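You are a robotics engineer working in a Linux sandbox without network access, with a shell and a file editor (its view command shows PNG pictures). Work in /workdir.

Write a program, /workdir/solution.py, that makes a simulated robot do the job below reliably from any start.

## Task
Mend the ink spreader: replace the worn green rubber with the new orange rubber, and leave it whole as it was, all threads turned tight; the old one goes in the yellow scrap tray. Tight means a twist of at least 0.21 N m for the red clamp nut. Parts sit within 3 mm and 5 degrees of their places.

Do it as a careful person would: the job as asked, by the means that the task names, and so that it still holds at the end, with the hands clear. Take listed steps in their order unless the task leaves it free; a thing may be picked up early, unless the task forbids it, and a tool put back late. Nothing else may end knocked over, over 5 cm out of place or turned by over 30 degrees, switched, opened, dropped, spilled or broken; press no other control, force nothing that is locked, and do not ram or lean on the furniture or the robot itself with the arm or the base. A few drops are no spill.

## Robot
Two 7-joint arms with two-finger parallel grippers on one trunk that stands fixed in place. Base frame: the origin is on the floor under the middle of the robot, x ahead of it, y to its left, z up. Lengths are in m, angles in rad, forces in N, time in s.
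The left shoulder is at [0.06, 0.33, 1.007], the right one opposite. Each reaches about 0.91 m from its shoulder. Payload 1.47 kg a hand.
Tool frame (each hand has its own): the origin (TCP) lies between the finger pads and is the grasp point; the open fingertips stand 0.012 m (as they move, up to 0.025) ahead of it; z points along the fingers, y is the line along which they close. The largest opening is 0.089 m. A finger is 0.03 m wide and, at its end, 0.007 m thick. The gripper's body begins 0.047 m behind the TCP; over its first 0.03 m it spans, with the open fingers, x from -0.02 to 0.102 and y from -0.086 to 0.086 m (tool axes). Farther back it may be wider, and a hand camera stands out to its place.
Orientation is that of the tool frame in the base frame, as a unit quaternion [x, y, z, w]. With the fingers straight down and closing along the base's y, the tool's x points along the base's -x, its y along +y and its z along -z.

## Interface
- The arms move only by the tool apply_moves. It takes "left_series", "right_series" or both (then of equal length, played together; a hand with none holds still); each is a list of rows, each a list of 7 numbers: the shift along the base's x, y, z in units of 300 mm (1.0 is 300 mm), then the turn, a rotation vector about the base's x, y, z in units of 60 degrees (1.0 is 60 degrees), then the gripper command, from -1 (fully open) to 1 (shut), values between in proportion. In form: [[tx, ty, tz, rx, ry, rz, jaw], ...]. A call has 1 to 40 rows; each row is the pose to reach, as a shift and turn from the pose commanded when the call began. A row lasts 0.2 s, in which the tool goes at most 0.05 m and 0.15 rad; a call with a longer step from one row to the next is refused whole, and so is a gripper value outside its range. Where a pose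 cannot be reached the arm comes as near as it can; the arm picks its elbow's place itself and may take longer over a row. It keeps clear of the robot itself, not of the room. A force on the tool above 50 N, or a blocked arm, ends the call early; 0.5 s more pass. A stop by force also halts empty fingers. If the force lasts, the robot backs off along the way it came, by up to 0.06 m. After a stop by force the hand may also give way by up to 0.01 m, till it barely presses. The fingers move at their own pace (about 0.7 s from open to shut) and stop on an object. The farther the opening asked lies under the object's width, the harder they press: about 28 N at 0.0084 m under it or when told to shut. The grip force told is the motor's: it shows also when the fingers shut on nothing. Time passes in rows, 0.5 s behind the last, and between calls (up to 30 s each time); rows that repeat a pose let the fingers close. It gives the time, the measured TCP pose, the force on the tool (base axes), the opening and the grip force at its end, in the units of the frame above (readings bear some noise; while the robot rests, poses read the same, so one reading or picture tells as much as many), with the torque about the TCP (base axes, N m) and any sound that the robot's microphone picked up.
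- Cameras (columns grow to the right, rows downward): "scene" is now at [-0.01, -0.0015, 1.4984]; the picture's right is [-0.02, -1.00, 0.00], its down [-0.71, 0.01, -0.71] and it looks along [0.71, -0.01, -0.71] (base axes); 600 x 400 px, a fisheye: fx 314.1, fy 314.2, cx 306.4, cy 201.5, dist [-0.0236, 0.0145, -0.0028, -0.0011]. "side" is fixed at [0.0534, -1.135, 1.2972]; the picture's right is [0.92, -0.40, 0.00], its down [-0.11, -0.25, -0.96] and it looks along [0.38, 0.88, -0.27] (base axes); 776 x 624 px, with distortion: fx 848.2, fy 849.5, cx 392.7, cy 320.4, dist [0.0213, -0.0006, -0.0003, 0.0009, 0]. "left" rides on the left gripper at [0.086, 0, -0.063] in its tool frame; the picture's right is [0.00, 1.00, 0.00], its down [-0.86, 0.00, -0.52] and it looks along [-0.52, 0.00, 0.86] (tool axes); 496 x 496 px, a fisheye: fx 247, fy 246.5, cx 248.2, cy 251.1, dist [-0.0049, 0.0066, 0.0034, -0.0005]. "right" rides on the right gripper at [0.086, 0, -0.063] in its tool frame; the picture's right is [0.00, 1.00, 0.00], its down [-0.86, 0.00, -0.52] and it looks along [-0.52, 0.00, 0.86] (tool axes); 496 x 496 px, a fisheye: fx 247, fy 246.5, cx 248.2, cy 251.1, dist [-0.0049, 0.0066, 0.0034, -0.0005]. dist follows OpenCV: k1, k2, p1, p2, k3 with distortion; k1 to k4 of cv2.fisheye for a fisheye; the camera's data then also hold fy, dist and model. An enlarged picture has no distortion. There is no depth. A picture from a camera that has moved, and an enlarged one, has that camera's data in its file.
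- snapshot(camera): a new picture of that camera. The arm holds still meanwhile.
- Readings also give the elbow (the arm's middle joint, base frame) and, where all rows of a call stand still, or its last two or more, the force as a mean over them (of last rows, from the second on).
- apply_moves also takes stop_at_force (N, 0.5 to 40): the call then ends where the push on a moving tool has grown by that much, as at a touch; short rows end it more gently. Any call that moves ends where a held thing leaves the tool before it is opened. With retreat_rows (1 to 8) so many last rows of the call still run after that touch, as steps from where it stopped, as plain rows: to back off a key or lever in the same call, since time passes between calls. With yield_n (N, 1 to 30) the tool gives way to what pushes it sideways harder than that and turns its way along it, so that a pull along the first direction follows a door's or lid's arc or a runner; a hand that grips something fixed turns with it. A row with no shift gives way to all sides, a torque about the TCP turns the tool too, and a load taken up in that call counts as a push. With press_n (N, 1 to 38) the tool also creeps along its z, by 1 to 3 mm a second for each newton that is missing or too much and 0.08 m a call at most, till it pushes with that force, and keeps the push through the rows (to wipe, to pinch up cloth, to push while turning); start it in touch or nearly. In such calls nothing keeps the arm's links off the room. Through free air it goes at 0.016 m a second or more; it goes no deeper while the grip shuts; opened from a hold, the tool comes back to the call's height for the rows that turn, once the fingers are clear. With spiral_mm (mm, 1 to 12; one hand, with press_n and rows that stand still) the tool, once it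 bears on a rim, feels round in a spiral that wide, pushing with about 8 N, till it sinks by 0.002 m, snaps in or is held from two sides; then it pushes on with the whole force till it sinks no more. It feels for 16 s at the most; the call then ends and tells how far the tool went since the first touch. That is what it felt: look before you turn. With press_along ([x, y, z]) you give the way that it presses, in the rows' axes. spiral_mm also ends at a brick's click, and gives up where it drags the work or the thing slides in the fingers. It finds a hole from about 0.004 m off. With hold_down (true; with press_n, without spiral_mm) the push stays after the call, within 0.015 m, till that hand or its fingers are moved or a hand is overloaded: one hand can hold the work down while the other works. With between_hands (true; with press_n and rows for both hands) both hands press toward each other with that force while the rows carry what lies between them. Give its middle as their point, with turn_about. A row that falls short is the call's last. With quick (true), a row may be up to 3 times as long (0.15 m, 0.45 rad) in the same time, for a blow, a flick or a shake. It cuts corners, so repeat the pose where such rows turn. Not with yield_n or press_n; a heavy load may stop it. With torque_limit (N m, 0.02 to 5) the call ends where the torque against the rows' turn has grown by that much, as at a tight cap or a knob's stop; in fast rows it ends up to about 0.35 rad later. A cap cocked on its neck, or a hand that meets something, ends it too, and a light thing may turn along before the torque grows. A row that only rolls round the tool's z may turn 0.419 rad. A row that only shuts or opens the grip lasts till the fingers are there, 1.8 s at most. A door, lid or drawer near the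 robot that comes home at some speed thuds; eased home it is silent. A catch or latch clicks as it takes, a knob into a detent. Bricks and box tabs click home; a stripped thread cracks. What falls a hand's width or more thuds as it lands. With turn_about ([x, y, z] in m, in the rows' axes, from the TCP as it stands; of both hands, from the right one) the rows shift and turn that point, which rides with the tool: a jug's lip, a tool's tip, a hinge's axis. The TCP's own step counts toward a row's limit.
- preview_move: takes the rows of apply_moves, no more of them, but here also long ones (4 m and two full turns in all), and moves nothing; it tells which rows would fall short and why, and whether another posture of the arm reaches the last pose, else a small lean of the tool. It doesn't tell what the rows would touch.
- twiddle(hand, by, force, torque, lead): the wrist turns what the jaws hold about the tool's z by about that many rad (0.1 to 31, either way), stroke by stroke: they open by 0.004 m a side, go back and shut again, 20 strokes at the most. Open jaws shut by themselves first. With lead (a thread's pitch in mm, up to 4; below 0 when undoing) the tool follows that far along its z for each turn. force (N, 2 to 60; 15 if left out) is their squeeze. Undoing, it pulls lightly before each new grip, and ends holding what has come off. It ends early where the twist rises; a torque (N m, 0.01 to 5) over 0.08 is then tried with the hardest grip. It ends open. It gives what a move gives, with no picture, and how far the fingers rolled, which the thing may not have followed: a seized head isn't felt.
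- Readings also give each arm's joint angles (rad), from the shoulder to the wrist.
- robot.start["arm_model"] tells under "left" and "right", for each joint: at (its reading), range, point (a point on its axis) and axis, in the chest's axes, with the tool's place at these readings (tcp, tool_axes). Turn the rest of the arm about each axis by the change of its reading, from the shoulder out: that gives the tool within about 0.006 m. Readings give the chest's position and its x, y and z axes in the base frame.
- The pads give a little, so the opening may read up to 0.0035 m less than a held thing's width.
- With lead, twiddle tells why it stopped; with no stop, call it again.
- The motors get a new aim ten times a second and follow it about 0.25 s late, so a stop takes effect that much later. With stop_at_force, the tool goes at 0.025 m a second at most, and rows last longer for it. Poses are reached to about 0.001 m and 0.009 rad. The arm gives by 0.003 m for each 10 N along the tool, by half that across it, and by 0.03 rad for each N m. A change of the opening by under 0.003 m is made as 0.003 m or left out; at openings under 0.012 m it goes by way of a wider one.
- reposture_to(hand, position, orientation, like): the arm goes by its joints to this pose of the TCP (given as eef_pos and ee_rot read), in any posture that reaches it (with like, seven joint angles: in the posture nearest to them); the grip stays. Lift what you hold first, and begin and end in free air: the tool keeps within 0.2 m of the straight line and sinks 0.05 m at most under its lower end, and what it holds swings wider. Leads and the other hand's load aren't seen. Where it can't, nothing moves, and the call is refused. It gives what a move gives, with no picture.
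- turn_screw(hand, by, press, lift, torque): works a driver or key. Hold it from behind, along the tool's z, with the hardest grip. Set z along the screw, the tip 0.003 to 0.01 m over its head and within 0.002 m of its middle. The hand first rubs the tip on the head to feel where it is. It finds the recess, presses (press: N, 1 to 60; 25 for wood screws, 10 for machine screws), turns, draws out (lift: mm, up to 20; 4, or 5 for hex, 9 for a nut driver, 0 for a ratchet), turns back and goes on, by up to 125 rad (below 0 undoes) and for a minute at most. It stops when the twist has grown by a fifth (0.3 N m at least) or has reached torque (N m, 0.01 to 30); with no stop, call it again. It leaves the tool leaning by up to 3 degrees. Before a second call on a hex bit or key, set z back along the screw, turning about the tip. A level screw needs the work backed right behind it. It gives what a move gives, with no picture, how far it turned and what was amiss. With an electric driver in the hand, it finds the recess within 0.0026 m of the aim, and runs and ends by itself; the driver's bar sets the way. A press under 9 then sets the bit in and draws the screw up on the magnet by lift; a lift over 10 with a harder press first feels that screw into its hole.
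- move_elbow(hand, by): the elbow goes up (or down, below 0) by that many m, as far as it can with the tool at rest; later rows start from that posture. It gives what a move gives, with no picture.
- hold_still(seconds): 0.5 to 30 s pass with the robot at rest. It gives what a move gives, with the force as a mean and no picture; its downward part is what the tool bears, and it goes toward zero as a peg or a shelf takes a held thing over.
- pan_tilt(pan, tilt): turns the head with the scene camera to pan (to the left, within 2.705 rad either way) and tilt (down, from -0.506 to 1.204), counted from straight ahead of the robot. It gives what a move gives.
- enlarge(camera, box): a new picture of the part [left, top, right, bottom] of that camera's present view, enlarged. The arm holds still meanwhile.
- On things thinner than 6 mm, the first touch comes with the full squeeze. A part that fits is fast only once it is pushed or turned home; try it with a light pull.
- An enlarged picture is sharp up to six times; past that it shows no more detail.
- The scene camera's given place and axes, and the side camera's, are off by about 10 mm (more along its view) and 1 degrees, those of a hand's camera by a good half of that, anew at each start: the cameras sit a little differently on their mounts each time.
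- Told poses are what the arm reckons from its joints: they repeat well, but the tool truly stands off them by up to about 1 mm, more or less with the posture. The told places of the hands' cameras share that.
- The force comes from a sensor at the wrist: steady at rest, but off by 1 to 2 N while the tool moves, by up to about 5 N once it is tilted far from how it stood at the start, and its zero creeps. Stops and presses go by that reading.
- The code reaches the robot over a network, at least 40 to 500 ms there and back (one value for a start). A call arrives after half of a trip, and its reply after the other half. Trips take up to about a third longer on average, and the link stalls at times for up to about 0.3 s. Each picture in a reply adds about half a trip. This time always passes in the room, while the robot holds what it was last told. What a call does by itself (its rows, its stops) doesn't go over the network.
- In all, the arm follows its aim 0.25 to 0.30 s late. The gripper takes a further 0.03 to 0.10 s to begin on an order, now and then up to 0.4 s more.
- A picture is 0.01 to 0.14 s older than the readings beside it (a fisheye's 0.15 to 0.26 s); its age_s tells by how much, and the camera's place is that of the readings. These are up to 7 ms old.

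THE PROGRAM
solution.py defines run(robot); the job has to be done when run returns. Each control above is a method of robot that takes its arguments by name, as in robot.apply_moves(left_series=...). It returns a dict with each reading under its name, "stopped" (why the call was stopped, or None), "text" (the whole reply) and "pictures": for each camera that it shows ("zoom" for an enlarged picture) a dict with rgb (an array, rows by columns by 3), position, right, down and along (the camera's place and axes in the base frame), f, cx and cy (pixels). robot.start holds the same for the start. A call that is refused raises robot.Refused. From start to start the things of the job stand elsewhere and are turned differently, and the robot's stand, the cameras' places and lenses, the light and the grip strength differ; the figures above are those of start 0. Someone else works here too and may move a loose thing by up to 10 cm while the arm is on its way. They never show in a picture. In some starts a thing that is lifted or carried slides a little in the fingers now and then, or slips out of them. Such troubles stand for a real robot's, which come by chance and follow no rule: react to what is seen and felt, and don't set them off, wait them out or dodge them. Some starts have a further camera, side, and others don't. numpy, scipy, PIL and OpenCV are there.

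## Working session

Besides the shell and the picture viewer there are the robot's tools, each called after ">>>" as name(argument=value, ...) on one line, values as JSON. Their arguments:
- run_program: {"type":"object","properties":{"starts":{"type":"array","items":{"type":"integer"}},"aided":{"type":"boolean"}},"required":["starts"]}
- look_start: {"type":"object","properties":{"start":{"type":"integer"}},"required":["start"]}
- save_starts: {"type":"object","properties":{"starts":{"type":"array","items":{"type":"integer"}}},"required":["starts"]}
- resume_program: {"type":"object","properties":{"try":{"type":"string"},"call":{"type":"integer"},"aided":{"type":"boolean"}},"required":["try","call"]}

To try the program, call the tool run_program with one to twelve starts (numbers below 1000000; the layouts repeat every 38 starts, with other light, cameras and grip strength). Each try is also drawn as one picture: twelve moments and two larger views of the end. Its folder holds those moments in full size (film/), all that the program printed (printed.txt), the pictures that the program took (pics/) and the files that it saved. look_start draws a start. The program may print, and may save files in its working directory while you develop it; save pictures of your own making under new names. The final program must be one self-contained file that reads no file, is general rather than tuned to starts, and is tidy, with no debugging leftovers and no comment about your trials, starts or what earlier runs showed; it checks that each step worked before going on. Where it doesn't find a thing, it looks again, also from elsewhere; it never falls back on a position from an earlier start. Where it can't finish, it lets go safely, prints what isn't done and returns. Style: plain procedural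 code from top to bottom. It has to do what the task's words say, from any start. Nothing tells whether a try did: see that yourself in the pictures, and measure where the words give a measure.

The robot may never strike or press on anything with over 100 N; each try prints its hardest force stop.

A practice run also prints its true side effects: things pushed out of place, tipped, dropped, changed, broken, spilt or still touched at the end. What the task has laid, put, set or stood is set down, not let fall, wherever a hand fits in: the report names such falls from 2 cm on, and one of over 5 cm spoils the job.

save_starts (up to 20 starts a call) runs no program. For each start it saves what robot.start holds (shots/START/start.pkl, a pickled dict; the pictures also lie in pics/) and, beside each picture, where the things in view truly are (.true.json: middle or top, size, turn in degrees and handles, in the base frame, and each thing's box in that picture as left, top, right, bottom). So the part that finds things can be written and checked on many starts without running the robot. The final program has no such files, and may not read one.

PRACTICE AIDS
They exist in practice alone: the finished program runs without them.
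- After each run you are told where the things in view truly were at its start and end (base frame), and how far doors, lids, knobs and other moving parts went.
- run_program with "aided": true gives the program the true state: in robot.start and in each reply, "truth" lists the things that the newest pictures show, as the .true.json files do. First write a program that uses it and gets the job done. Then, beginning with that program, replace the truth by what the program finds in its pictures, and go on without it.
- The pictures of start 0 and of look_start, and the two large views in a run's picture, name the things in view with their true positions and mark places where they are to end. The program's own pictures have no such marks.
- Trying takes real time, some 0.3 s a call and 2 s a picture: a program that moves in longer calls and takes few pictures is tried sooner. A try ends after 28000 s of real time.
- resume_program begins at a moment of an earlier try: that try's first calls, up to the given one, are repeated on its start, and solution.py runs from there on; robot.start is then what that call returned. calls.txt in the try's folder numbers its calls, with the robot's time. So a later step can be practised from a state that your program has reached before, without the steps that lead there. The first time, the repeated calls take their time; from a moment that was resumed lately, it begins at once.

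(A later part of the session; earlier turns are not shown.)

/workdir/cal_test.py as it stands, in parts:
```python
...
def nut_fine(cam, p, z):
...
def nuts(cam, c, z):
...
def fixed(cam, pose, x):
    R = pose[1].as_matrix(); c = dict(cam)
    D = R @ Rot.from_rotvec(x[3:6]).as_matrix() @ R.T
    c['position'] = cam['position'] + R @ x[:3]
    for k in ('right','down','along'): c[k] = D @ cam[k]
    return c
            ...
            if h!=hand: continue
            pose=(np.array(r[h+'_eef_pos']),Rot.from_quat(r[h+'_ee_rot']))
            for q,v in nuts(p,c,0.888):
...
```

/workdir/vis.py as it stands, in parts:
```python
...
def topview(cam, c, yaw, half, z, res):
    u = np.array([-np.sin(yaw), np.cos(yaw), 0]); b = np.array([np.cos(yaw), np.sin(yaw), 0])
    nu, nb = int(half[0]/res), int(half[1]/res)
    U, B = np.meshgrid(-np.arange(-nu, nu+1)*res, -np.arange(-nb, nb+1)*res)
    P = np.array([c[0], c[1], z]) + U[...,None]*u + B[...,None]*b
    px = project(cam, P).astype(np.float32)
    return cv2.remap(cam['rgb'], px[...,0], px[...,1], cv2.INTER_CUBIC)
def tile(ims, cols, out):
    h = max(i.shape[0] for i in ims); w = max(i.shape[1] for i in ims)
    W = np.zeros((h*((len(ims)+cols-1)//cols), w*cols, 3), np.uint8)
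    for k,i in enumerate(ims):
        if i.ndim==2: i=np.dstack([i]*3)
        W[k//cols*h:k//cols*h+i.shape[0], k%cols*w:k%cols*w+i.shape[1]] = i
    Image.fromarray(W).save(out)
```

View /workdir/viz/a.png

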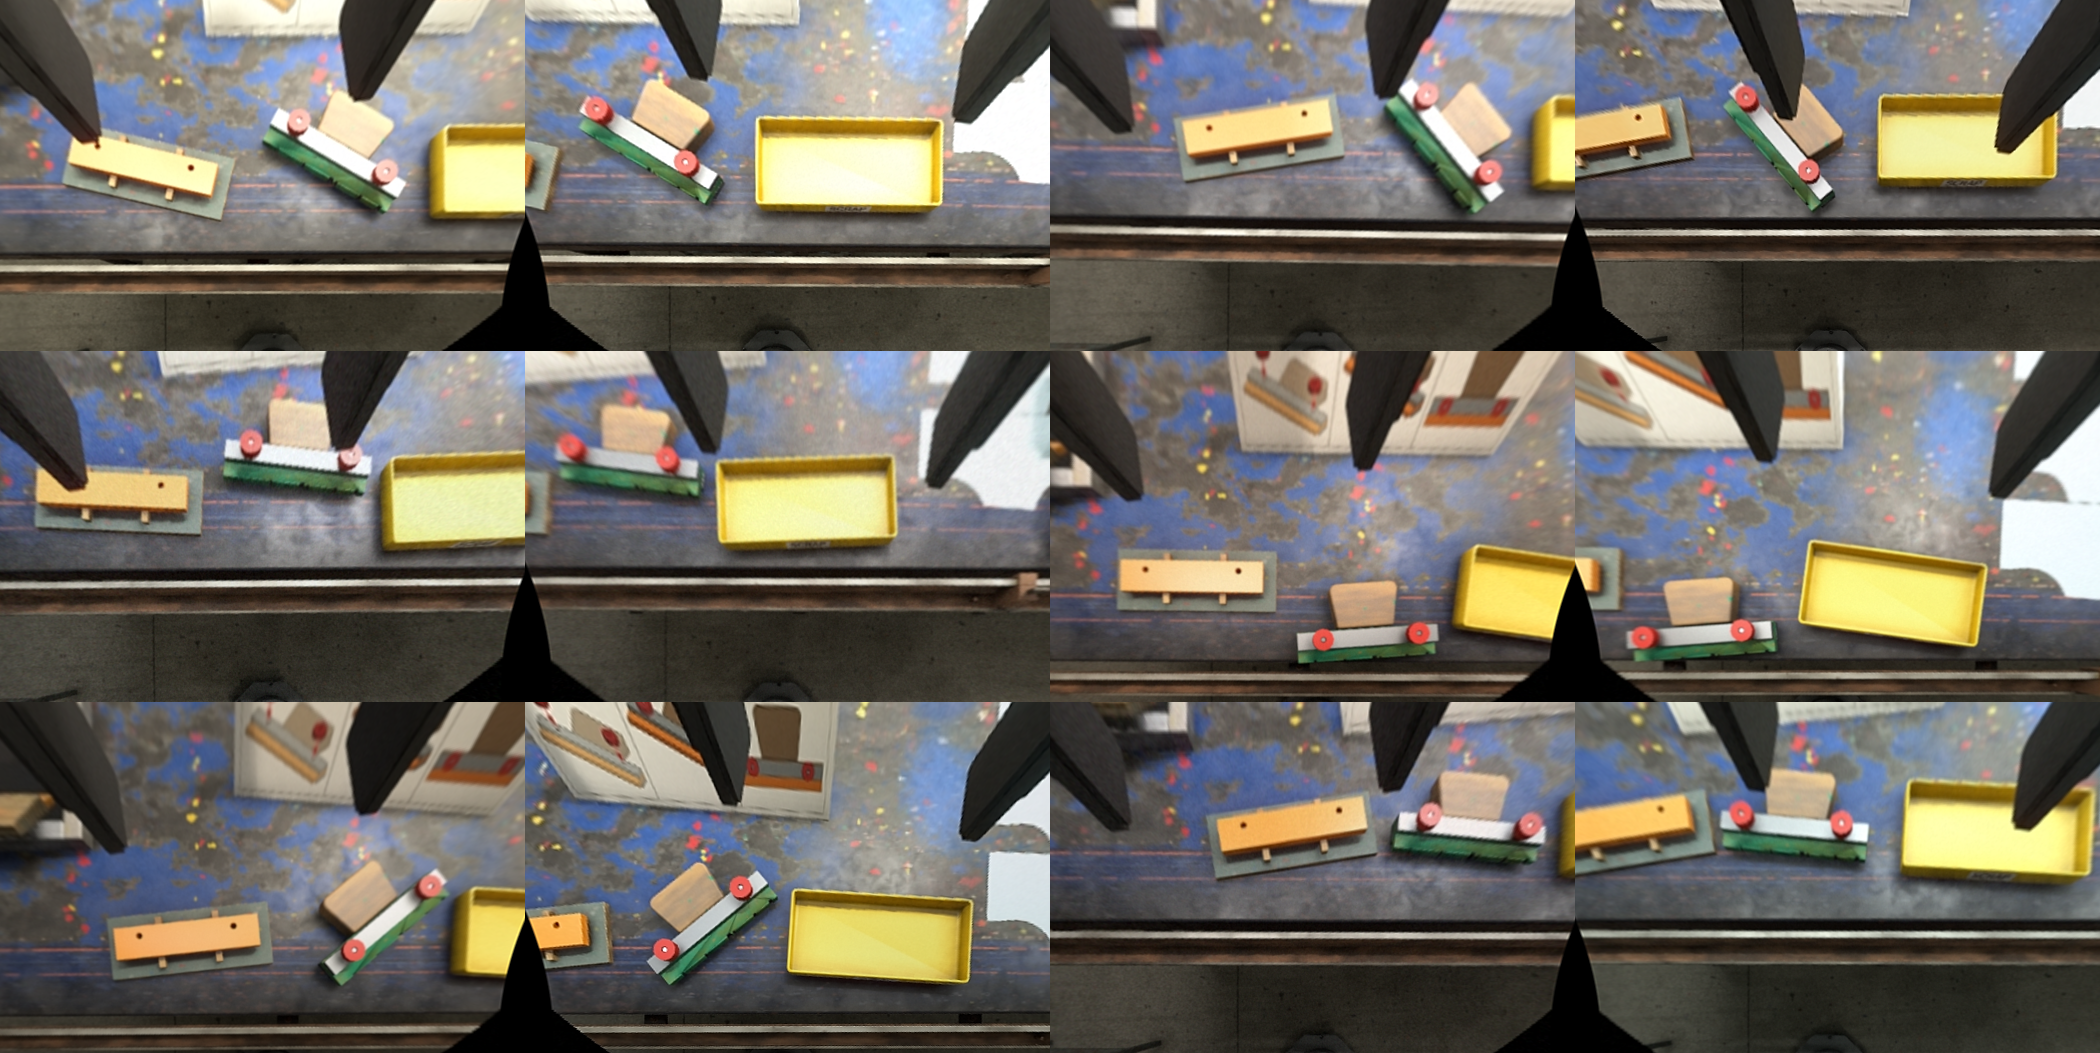

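```bash
cd /workdir; python3 - <<'EOF'
s=open('cal_test.py').read()
s=s.replace("R = pose[1].as_matrix(); c = dict(cam)","R = np.array([cam['right'],cam['down'],cam['along']]).T; c = dict(cam)")
s=s.replace("pose=(np.array(r[h+'_eef_pos']),Rot.from_quat(r[h+'_ee_rot']))","pose=None")
open('cal_test.py','w').write(s)
EOF
python3 cal_test.py; python3 -c "
import pickle
log=pickle.load(open('runs/007_start1/log.pkl','rb')); print(log[3][3].keys(), log[3][2]['position'], log[3][2]['right'])"
```

```text
007_start1 right 10 off [-3.  -5.4  2.7] rot [ 0.07 -0.35 -0.15] rms 0.15 err [2.  1.1 3.6 1.3] span 144.9 dia 8.9 minscore 0.68
007_start1 left 9 off [4.5 2.5 9.8] rot [-0.2   0.32  0.12] rms 0.12 err [0.8 1.4 0.5 0.5] span 142.9 dia 8.8 minscore 0.58
007_start16 right 11 off [ 3.5  2.8 -9. ] rot [ 0.41 -0.1  -0.07] rms 0.43 err [ 0.4 -0.8 -0.9 -2. ] span 142.9 dia 8.5 minscore 0.68
007_start16 left 10 off [-1.1 -0.9  3.6] rot [ 0.   -0.26 -0.25] rms 0.10 err [-0.5 -0.1 -0.  -2.1] span 143.8 dia 8.7 minscore 0.68
007_start24 right 8 off [-7.3 -2.7 -9.2] rot [-0.16 -0.03 -0.28] rms 0.26 err [-0.  -2.2  0.4 -1.6] span 143.7 dia 8.7 minscore 0.67
007_start24 left 8 off [0.9 0.  4.6] rot [-0.07 -0.57 -0.35] rms 0.09 err [2.6 0.2 2.1 1.5] span 144.3 dia 8.8 minscore 0.83
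007_start29 right 8 off [-1.   1.3 -2.8] rot [-0.04 -0.41 -0.24] rms 0.07 err [ 1.8  0.4  1.4 -0.8] span 143.2 dia 8.7 minscore 0.78
007_start29 left 8 off [-4.6  1.6 -6.6] rot [-0.18 -0.44 -0.19] rms 0.09 err [-0.6  0.8 -0.6  0.3] span 143.9 dia 8.7 minscore 0.79
007_start34 right 10 off [ 3.6 -4.4 -3. ] rot [-0.82  0.1  -0.  ] rms 0.13 err [-0.2 -1.2 -0.7 -1.7] span 144.1 dia 8.7 minscore 0.61
007_start34 left 10 off [10.4  5.3  4.7] rot [ 0.12  0.12 -0.08] rms 0.17 err [ 1.3  1.2  1.  -0.8] span 142.8 dia 8.9 minscore 0.75
007_start8 right 8 off [-0.2 -3.3  4.1] rot [-0.11  0.15  0.11] rms 0.10 err [-0.1 -1.5  0.7 -1.1] span 144.0 dia 8.9 minscore 0.83
007_start8 left 8 off [-1.1 -3.5  4.5] rot [-0.37 -0.21 -0.1 ] rms 0.17 err [-0.7 -0.8  0.2 -0.4] span 144.1 dia 8.9 minscore 0.85
dict_keys(['stopped', 'text', 'taken', 'truth']) [0.6656 0.0271 1.0651] [ 0.4828 -0.8757 -0.0011]
```

>>> save_starts(starts=[380,3801,77777,500002,999003])

```text
shots/380: start.pkl, pics/000_scene.true.json, pics/000_right.true.json, pics/000_left.true.json, pics/000_side.true.json
shots/3801: start.pkl, pics/000_scene.true.json, pics/000_right.true.json, pics/000_left.true.json, pics/000_side.true.json
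shots/77777: start.pkl, pics/000_scene.true.json, pics/000_right.true.json, pics/000_left.true.json, pics/000_side.true.json
shots/500002: start.pkl, pics/000_scene.true.json, pics/000_right.true.json, pics/000_left.true.json, pics/000_side.true.json
shots/999003: start.pkl, pics/000_scene.true.json, pics/000_right.true.json, pics/000_left.true.json, pics/000_side.true.json
```

```bash
cd /workdir; python3 - <<'EOF'
from cal_test import *
import os
for i in [0,1,2,3,380,3801,77777,500002,999003]:
    s=pickle.load(open(f'shots/{i}/start.pkl','rb'))
    p=s['pictures']['left']; R=Rot.from_quat(s['left_ee_rot']).as_matrix()
    t=[x for x in json.load(open(f'shots/{i}/pics/000_scene.true.json'))['things'] if x['name']=='clamp bar']
    print(i,i%38,R.T@(p['position']-s['left_eef_pos']),R.T@p['along'],p['f'],p['rgb'].shape,p['dist'],list(s['pictures']),t and (t[0]['centre'],t[0]['yaw']))
CAL=pickle.load(open('cal007.pkl','rb'))
d='runs/007_start8'; log=pickle.load(open(d+'/log.pkl','rb'))
p=fixed(log[3][2],None,CAL[d,'right'])
N=sorted([nut_fine(p,q,0.888)[0] for q,v in nuts(p,[0.663,-0.087],0.888)],key=lambda q:q[1])
c=(N[0]+N[1])/2; u=N[1]-N[0]; yaw=np.arctan2(-u[0],u[1])
ims=[]
for z in (0.872,0.867):
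    im=topview(p,c+0.025*np.array([np.cos(yaw),np.sin(yaw)]),yaw,(0.13,0.075),z,0.00025).copy()
    for k in range(-13,14): cv2.line(im,(520+40*k,0),(520+40*k,600),(0,255,255) if k==0 else (255,255,255),1) if k%2==0 or abs(k)in(5,11) else None
    for k in range(-4,10): cv2.line(im,(0,400-40*k),(1040,400-40*k),(0,255,255) if k==0 else (255,255,255),1)
    ims.append(im)
tile(ims,2,'viz/a.png')
EOF
df -h /workdir | tail -1
```

```text
0 0 [ 0.0862  0.0009 -0.0626] [-0.5166 -0.0006  0.8562] 247.0 (496, 496, 3) [-0.0049  0.0066  0.0034 -0.0005] ['scene', 'right', 'left', 'side'] ([0.589, -0.022, 0.871], -73.0)
1 1 [ 0.0863  0.0005 -0.0629] [-0.5176 -0.0001  0.8557] 247.0 (496, 496, 3) [-0.0049  0.0066  0.0034 -0.0005] ['scene', 'right', 'left', 'side'] ([0.626, 0.047, 0.871], -121.0)
2 2 [ 0.0859  0.0004 -0.0631] [-0.5174 -0.0025  0.8557] 247.0 (496, 496, 3) [-0.0049  0.0066  0.0034 -0.0005] ['scene', 'right', 'left', 'side'] ([0.576, 0.078, 0.871], -97.0)
3 3 [ 0.0855  0.0002 -0.0628] [-0.5168 -0.0017  0.8561] 247.0 (496, 496, 3) [-0.0049  0.0066  0.0034 -0.0005] ['scene', 'right', 'left', 'side'] ([0.658, 0.058, 0.871], -121.0)
380 0 [ 0.0859  0.0007 -0.0628] [-0.5175  0.0007  0.8557] 247.0 (496, 496, 3) [-0.0049  0.0066  0.0034 -0.0005] ['scene', 'right', 'left', 'side'] ([0.589, -0.022, 0.871], -73.0)
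3801 1 [ 0.0868  0.0002 -0.0628] [-0.5163  0.0006  0.8565] 247.0 (496, 496, 3) [-0.0049  0.0066  0.0034 -0.0005] ['scene', 'right', 'left', 'side'] ([0.626, 0.047, 0.871], -121.0)
77777 29 [ 0.0852 -0.0002 -0.0627] [-0.5165 -0.0007  0.8563] 247.0 (496, 496, 3) [-0.0049  0.0066  0.0034 -0.0005] ['scene', 'right', 'left', 'side'] ([0.423, 0.057, 0.871], -86.0)
500002 36 [ 0.0861 -0.0005 -0.0627] [-0.5168 -0.002   0.8561] 247.0 (496, 496, 3) [-0.0049  0.0066  0.0034 -0.0005] ['scene', 'right', 'left', 'side'] ([0.556, -0.03, 0.871], -71.0)
999003 21 [ 0.0854 -0.0004 -0.0631] [-0.5156 -0.0024  0.8569] 247.0 (496, 496, 3) [-0.0049  0.0066  0.0034 -0.0005] ['scene', 'right', 'left', 'side'] ([0.673, -0.072, 0.871], -58.0)
/dev/vda        252G  1.8G   80G   3% /
```

View /workdir/viz/a.png

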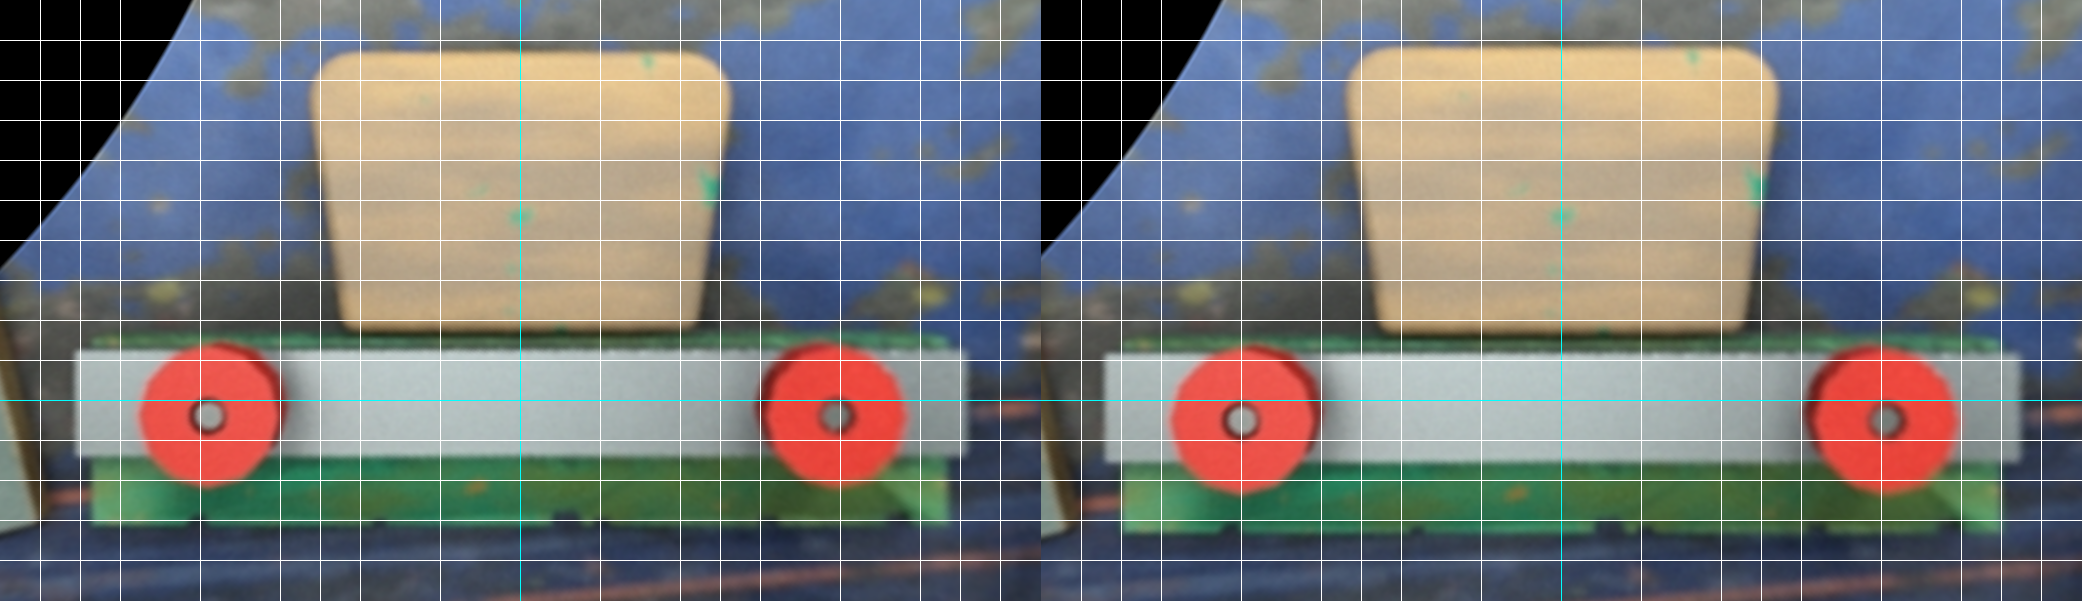

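```bash
cd /workdir; python3 - <<'EOF'
from vis import *
import re
a=np.arctan2(0.5169,0.856)
M=np.array([[0,1,0],[-np.cos(a),0,-np.sin(a)],[-np.sin(a),0,np.cos(a)]])
for d in ['runs/007_start8','runs/007_start1']:
    log=pickle.load(open(d+'/log.pkl','rb'))
    L=[l for l in open(d+'/printed.txt') if l.startswith('cal')]
    for l,(tag,h,p,r) in zip(L,log[2:]):
        pos=np.array(re.search(r'p=\[(.*?)\]',l).group(1).split(),float); yaw=float(re.search(r'yaw=(\S+)',l).group(1))
        A=np.array([p['right'],p['down'],p['along']]); R=A.T@M
        t=p['position']-R@[0.086,0,-0.063]
        print(h,pos,np.round((t-pos)*1000,1),np.round(R.T@(t-pos)*1000,1),yaw,round(np.degrees(np.arctan2(-R[1,0],-R[0,0])),2),np.round(R[:2,2]*1000,1))
EOF
```

```text
right [ 0.6566 -0.1584  0.9996] [-1.1  0.9  1.6] [ 1.4  0.3 -1.6] -29.7 -29.77 [0.6 5.1]
right [ 0.6564 -0.1585  1.0001] [-1.2  1.1  1.5] [ 0.2 -1.6 -1.5] -125.0 -125.02 [-1.  -0.2]
right [ 0.657  -0.1593  1.0001] [-1.   0.7  1.6] [-1.2  0.4 -1.6] 125.2 125.21 [ 2.6 -0.4]
right [ 0.657  -0.1585  0.9304] [-1.1  0.7  1.6] [-0.7  1.2 -1.6] 85.2 85.17 [-1.1  0.8]
right [ 0.6569 -0.1594  0.9308] [-1.   1.4  1.2] [-1.2 -1.3 -1.2] 175.1 175.0 [-2.5 -1.4]
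right [ 0.6568 -0.1588  0.9307] [-1.3  1.1  1.3] [ 1.  -1.4 -1.3] -94.9 -94.92 [-0.1 -0.8]
left [0.634  0.0047 1.0004] [-0.6 -0.6 -0.6] [ 0.8 -0.2  0.6] 30.2 30.16 [-0.3 -1.6]
left [0.6339 0.0043 1.0007] [-0.3 -0.4 -0.1] [0.2 0.5 0.1] 115.1 115.0 [ 0.4 -1.1]
left [0.6344 0.0048 1.0001] [-0.4 -0.5 -0.4] [-0.7  0.1  0.4] -135.1 -135.14 [ 2.8 -1.4]
left [ 0.6515 -0.0054  0.9302] [-0.5 -0.3 -0.3] [-0.3 -0.4  0.3] -94.9 -95.03 [-0.5 -1.5]
left [ 0.6517 -0.0053  0.9303] [-0.5 -0.5 -0.2] [-0.5  0.6  0.2] 175.2 175.13 [-0.8  2.6]
left [ 0.652  -0.0053  0.9304] [-0.5 -0.8 -0.1] [0.8 0.4 0.1] 85.1 85.02 [ 3.8 -1.3]
right [ 0.5887 -0.0142  0.9993] [1.3 0.5 1.4] [-0.9  1.1 -1.4] -30.0 -29.98 [-0.1  1.6]
right [ 0.5894 -0.0146  1.0002] [1.2 0.4 1.4] [ 1.3  0.2 -1.4] -151.0 -151.13 [4.8 3.9]
right [ 0.5889 -0.0143  1.0003] [1.1 0.4 1.5] [-0.2 -1.2 -1.5] 98.8 98.81 [1.4 2.9]
right [ 0.5888 -0.0149  0.9299] [0.9 0.5 1.5] [-0.9 -0.5 -1.5] 59.1 59.11 [0.6 2.3]
right [ 0.5891 -0.0143  0.9303] [1.2 0.5 1.1] [ 0.7 -1.  -1.1] 149.0 148.97 [-2.3 -3.2]
right [ 0.5893 -0.0145  0.9306] [1.1 0.9 1.2] [ 1.3  0.5 -1.2] -120.9 -121.0 [ 0.1 -0.5]
left [0.6629 0.1086 1.0003] [-0.5  0.7 -0.1] [0.1 0.8 0.1] 29.8 29.81 [1.8 3.2]
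left [0.6634 0.1091 1.0002] [-0.2  0.5  0.3] [-0.5  0.3 -0.3] 88.8 88.78 [-2.8  3.1]
left [0.6629 0.1094 1.0003] [ 0.2  0.6 -0.3] [ 0.3 -0.5  0.3] -160.9 -160.92 [-2.5 -0.4]
left [0.6633 0.1086 0.9296] [-0.   0.8 -0.1] [ 0.7 -0.4  0.1] -121.0 -121.07 [1.3 3.2]
left [0.6633 0.1088 0.93  ] [-0.1  0.6  0. ] [-0.4 -0.4 -0. ] 149.0 148.98 [ 0.9 -2.6]
left [0.663  0.1085 0.9297] [-0.2  0.4  0.2] [-0.2  0.4 -0.2] 59.1 59.04 [ 0.4 -0.9]
```

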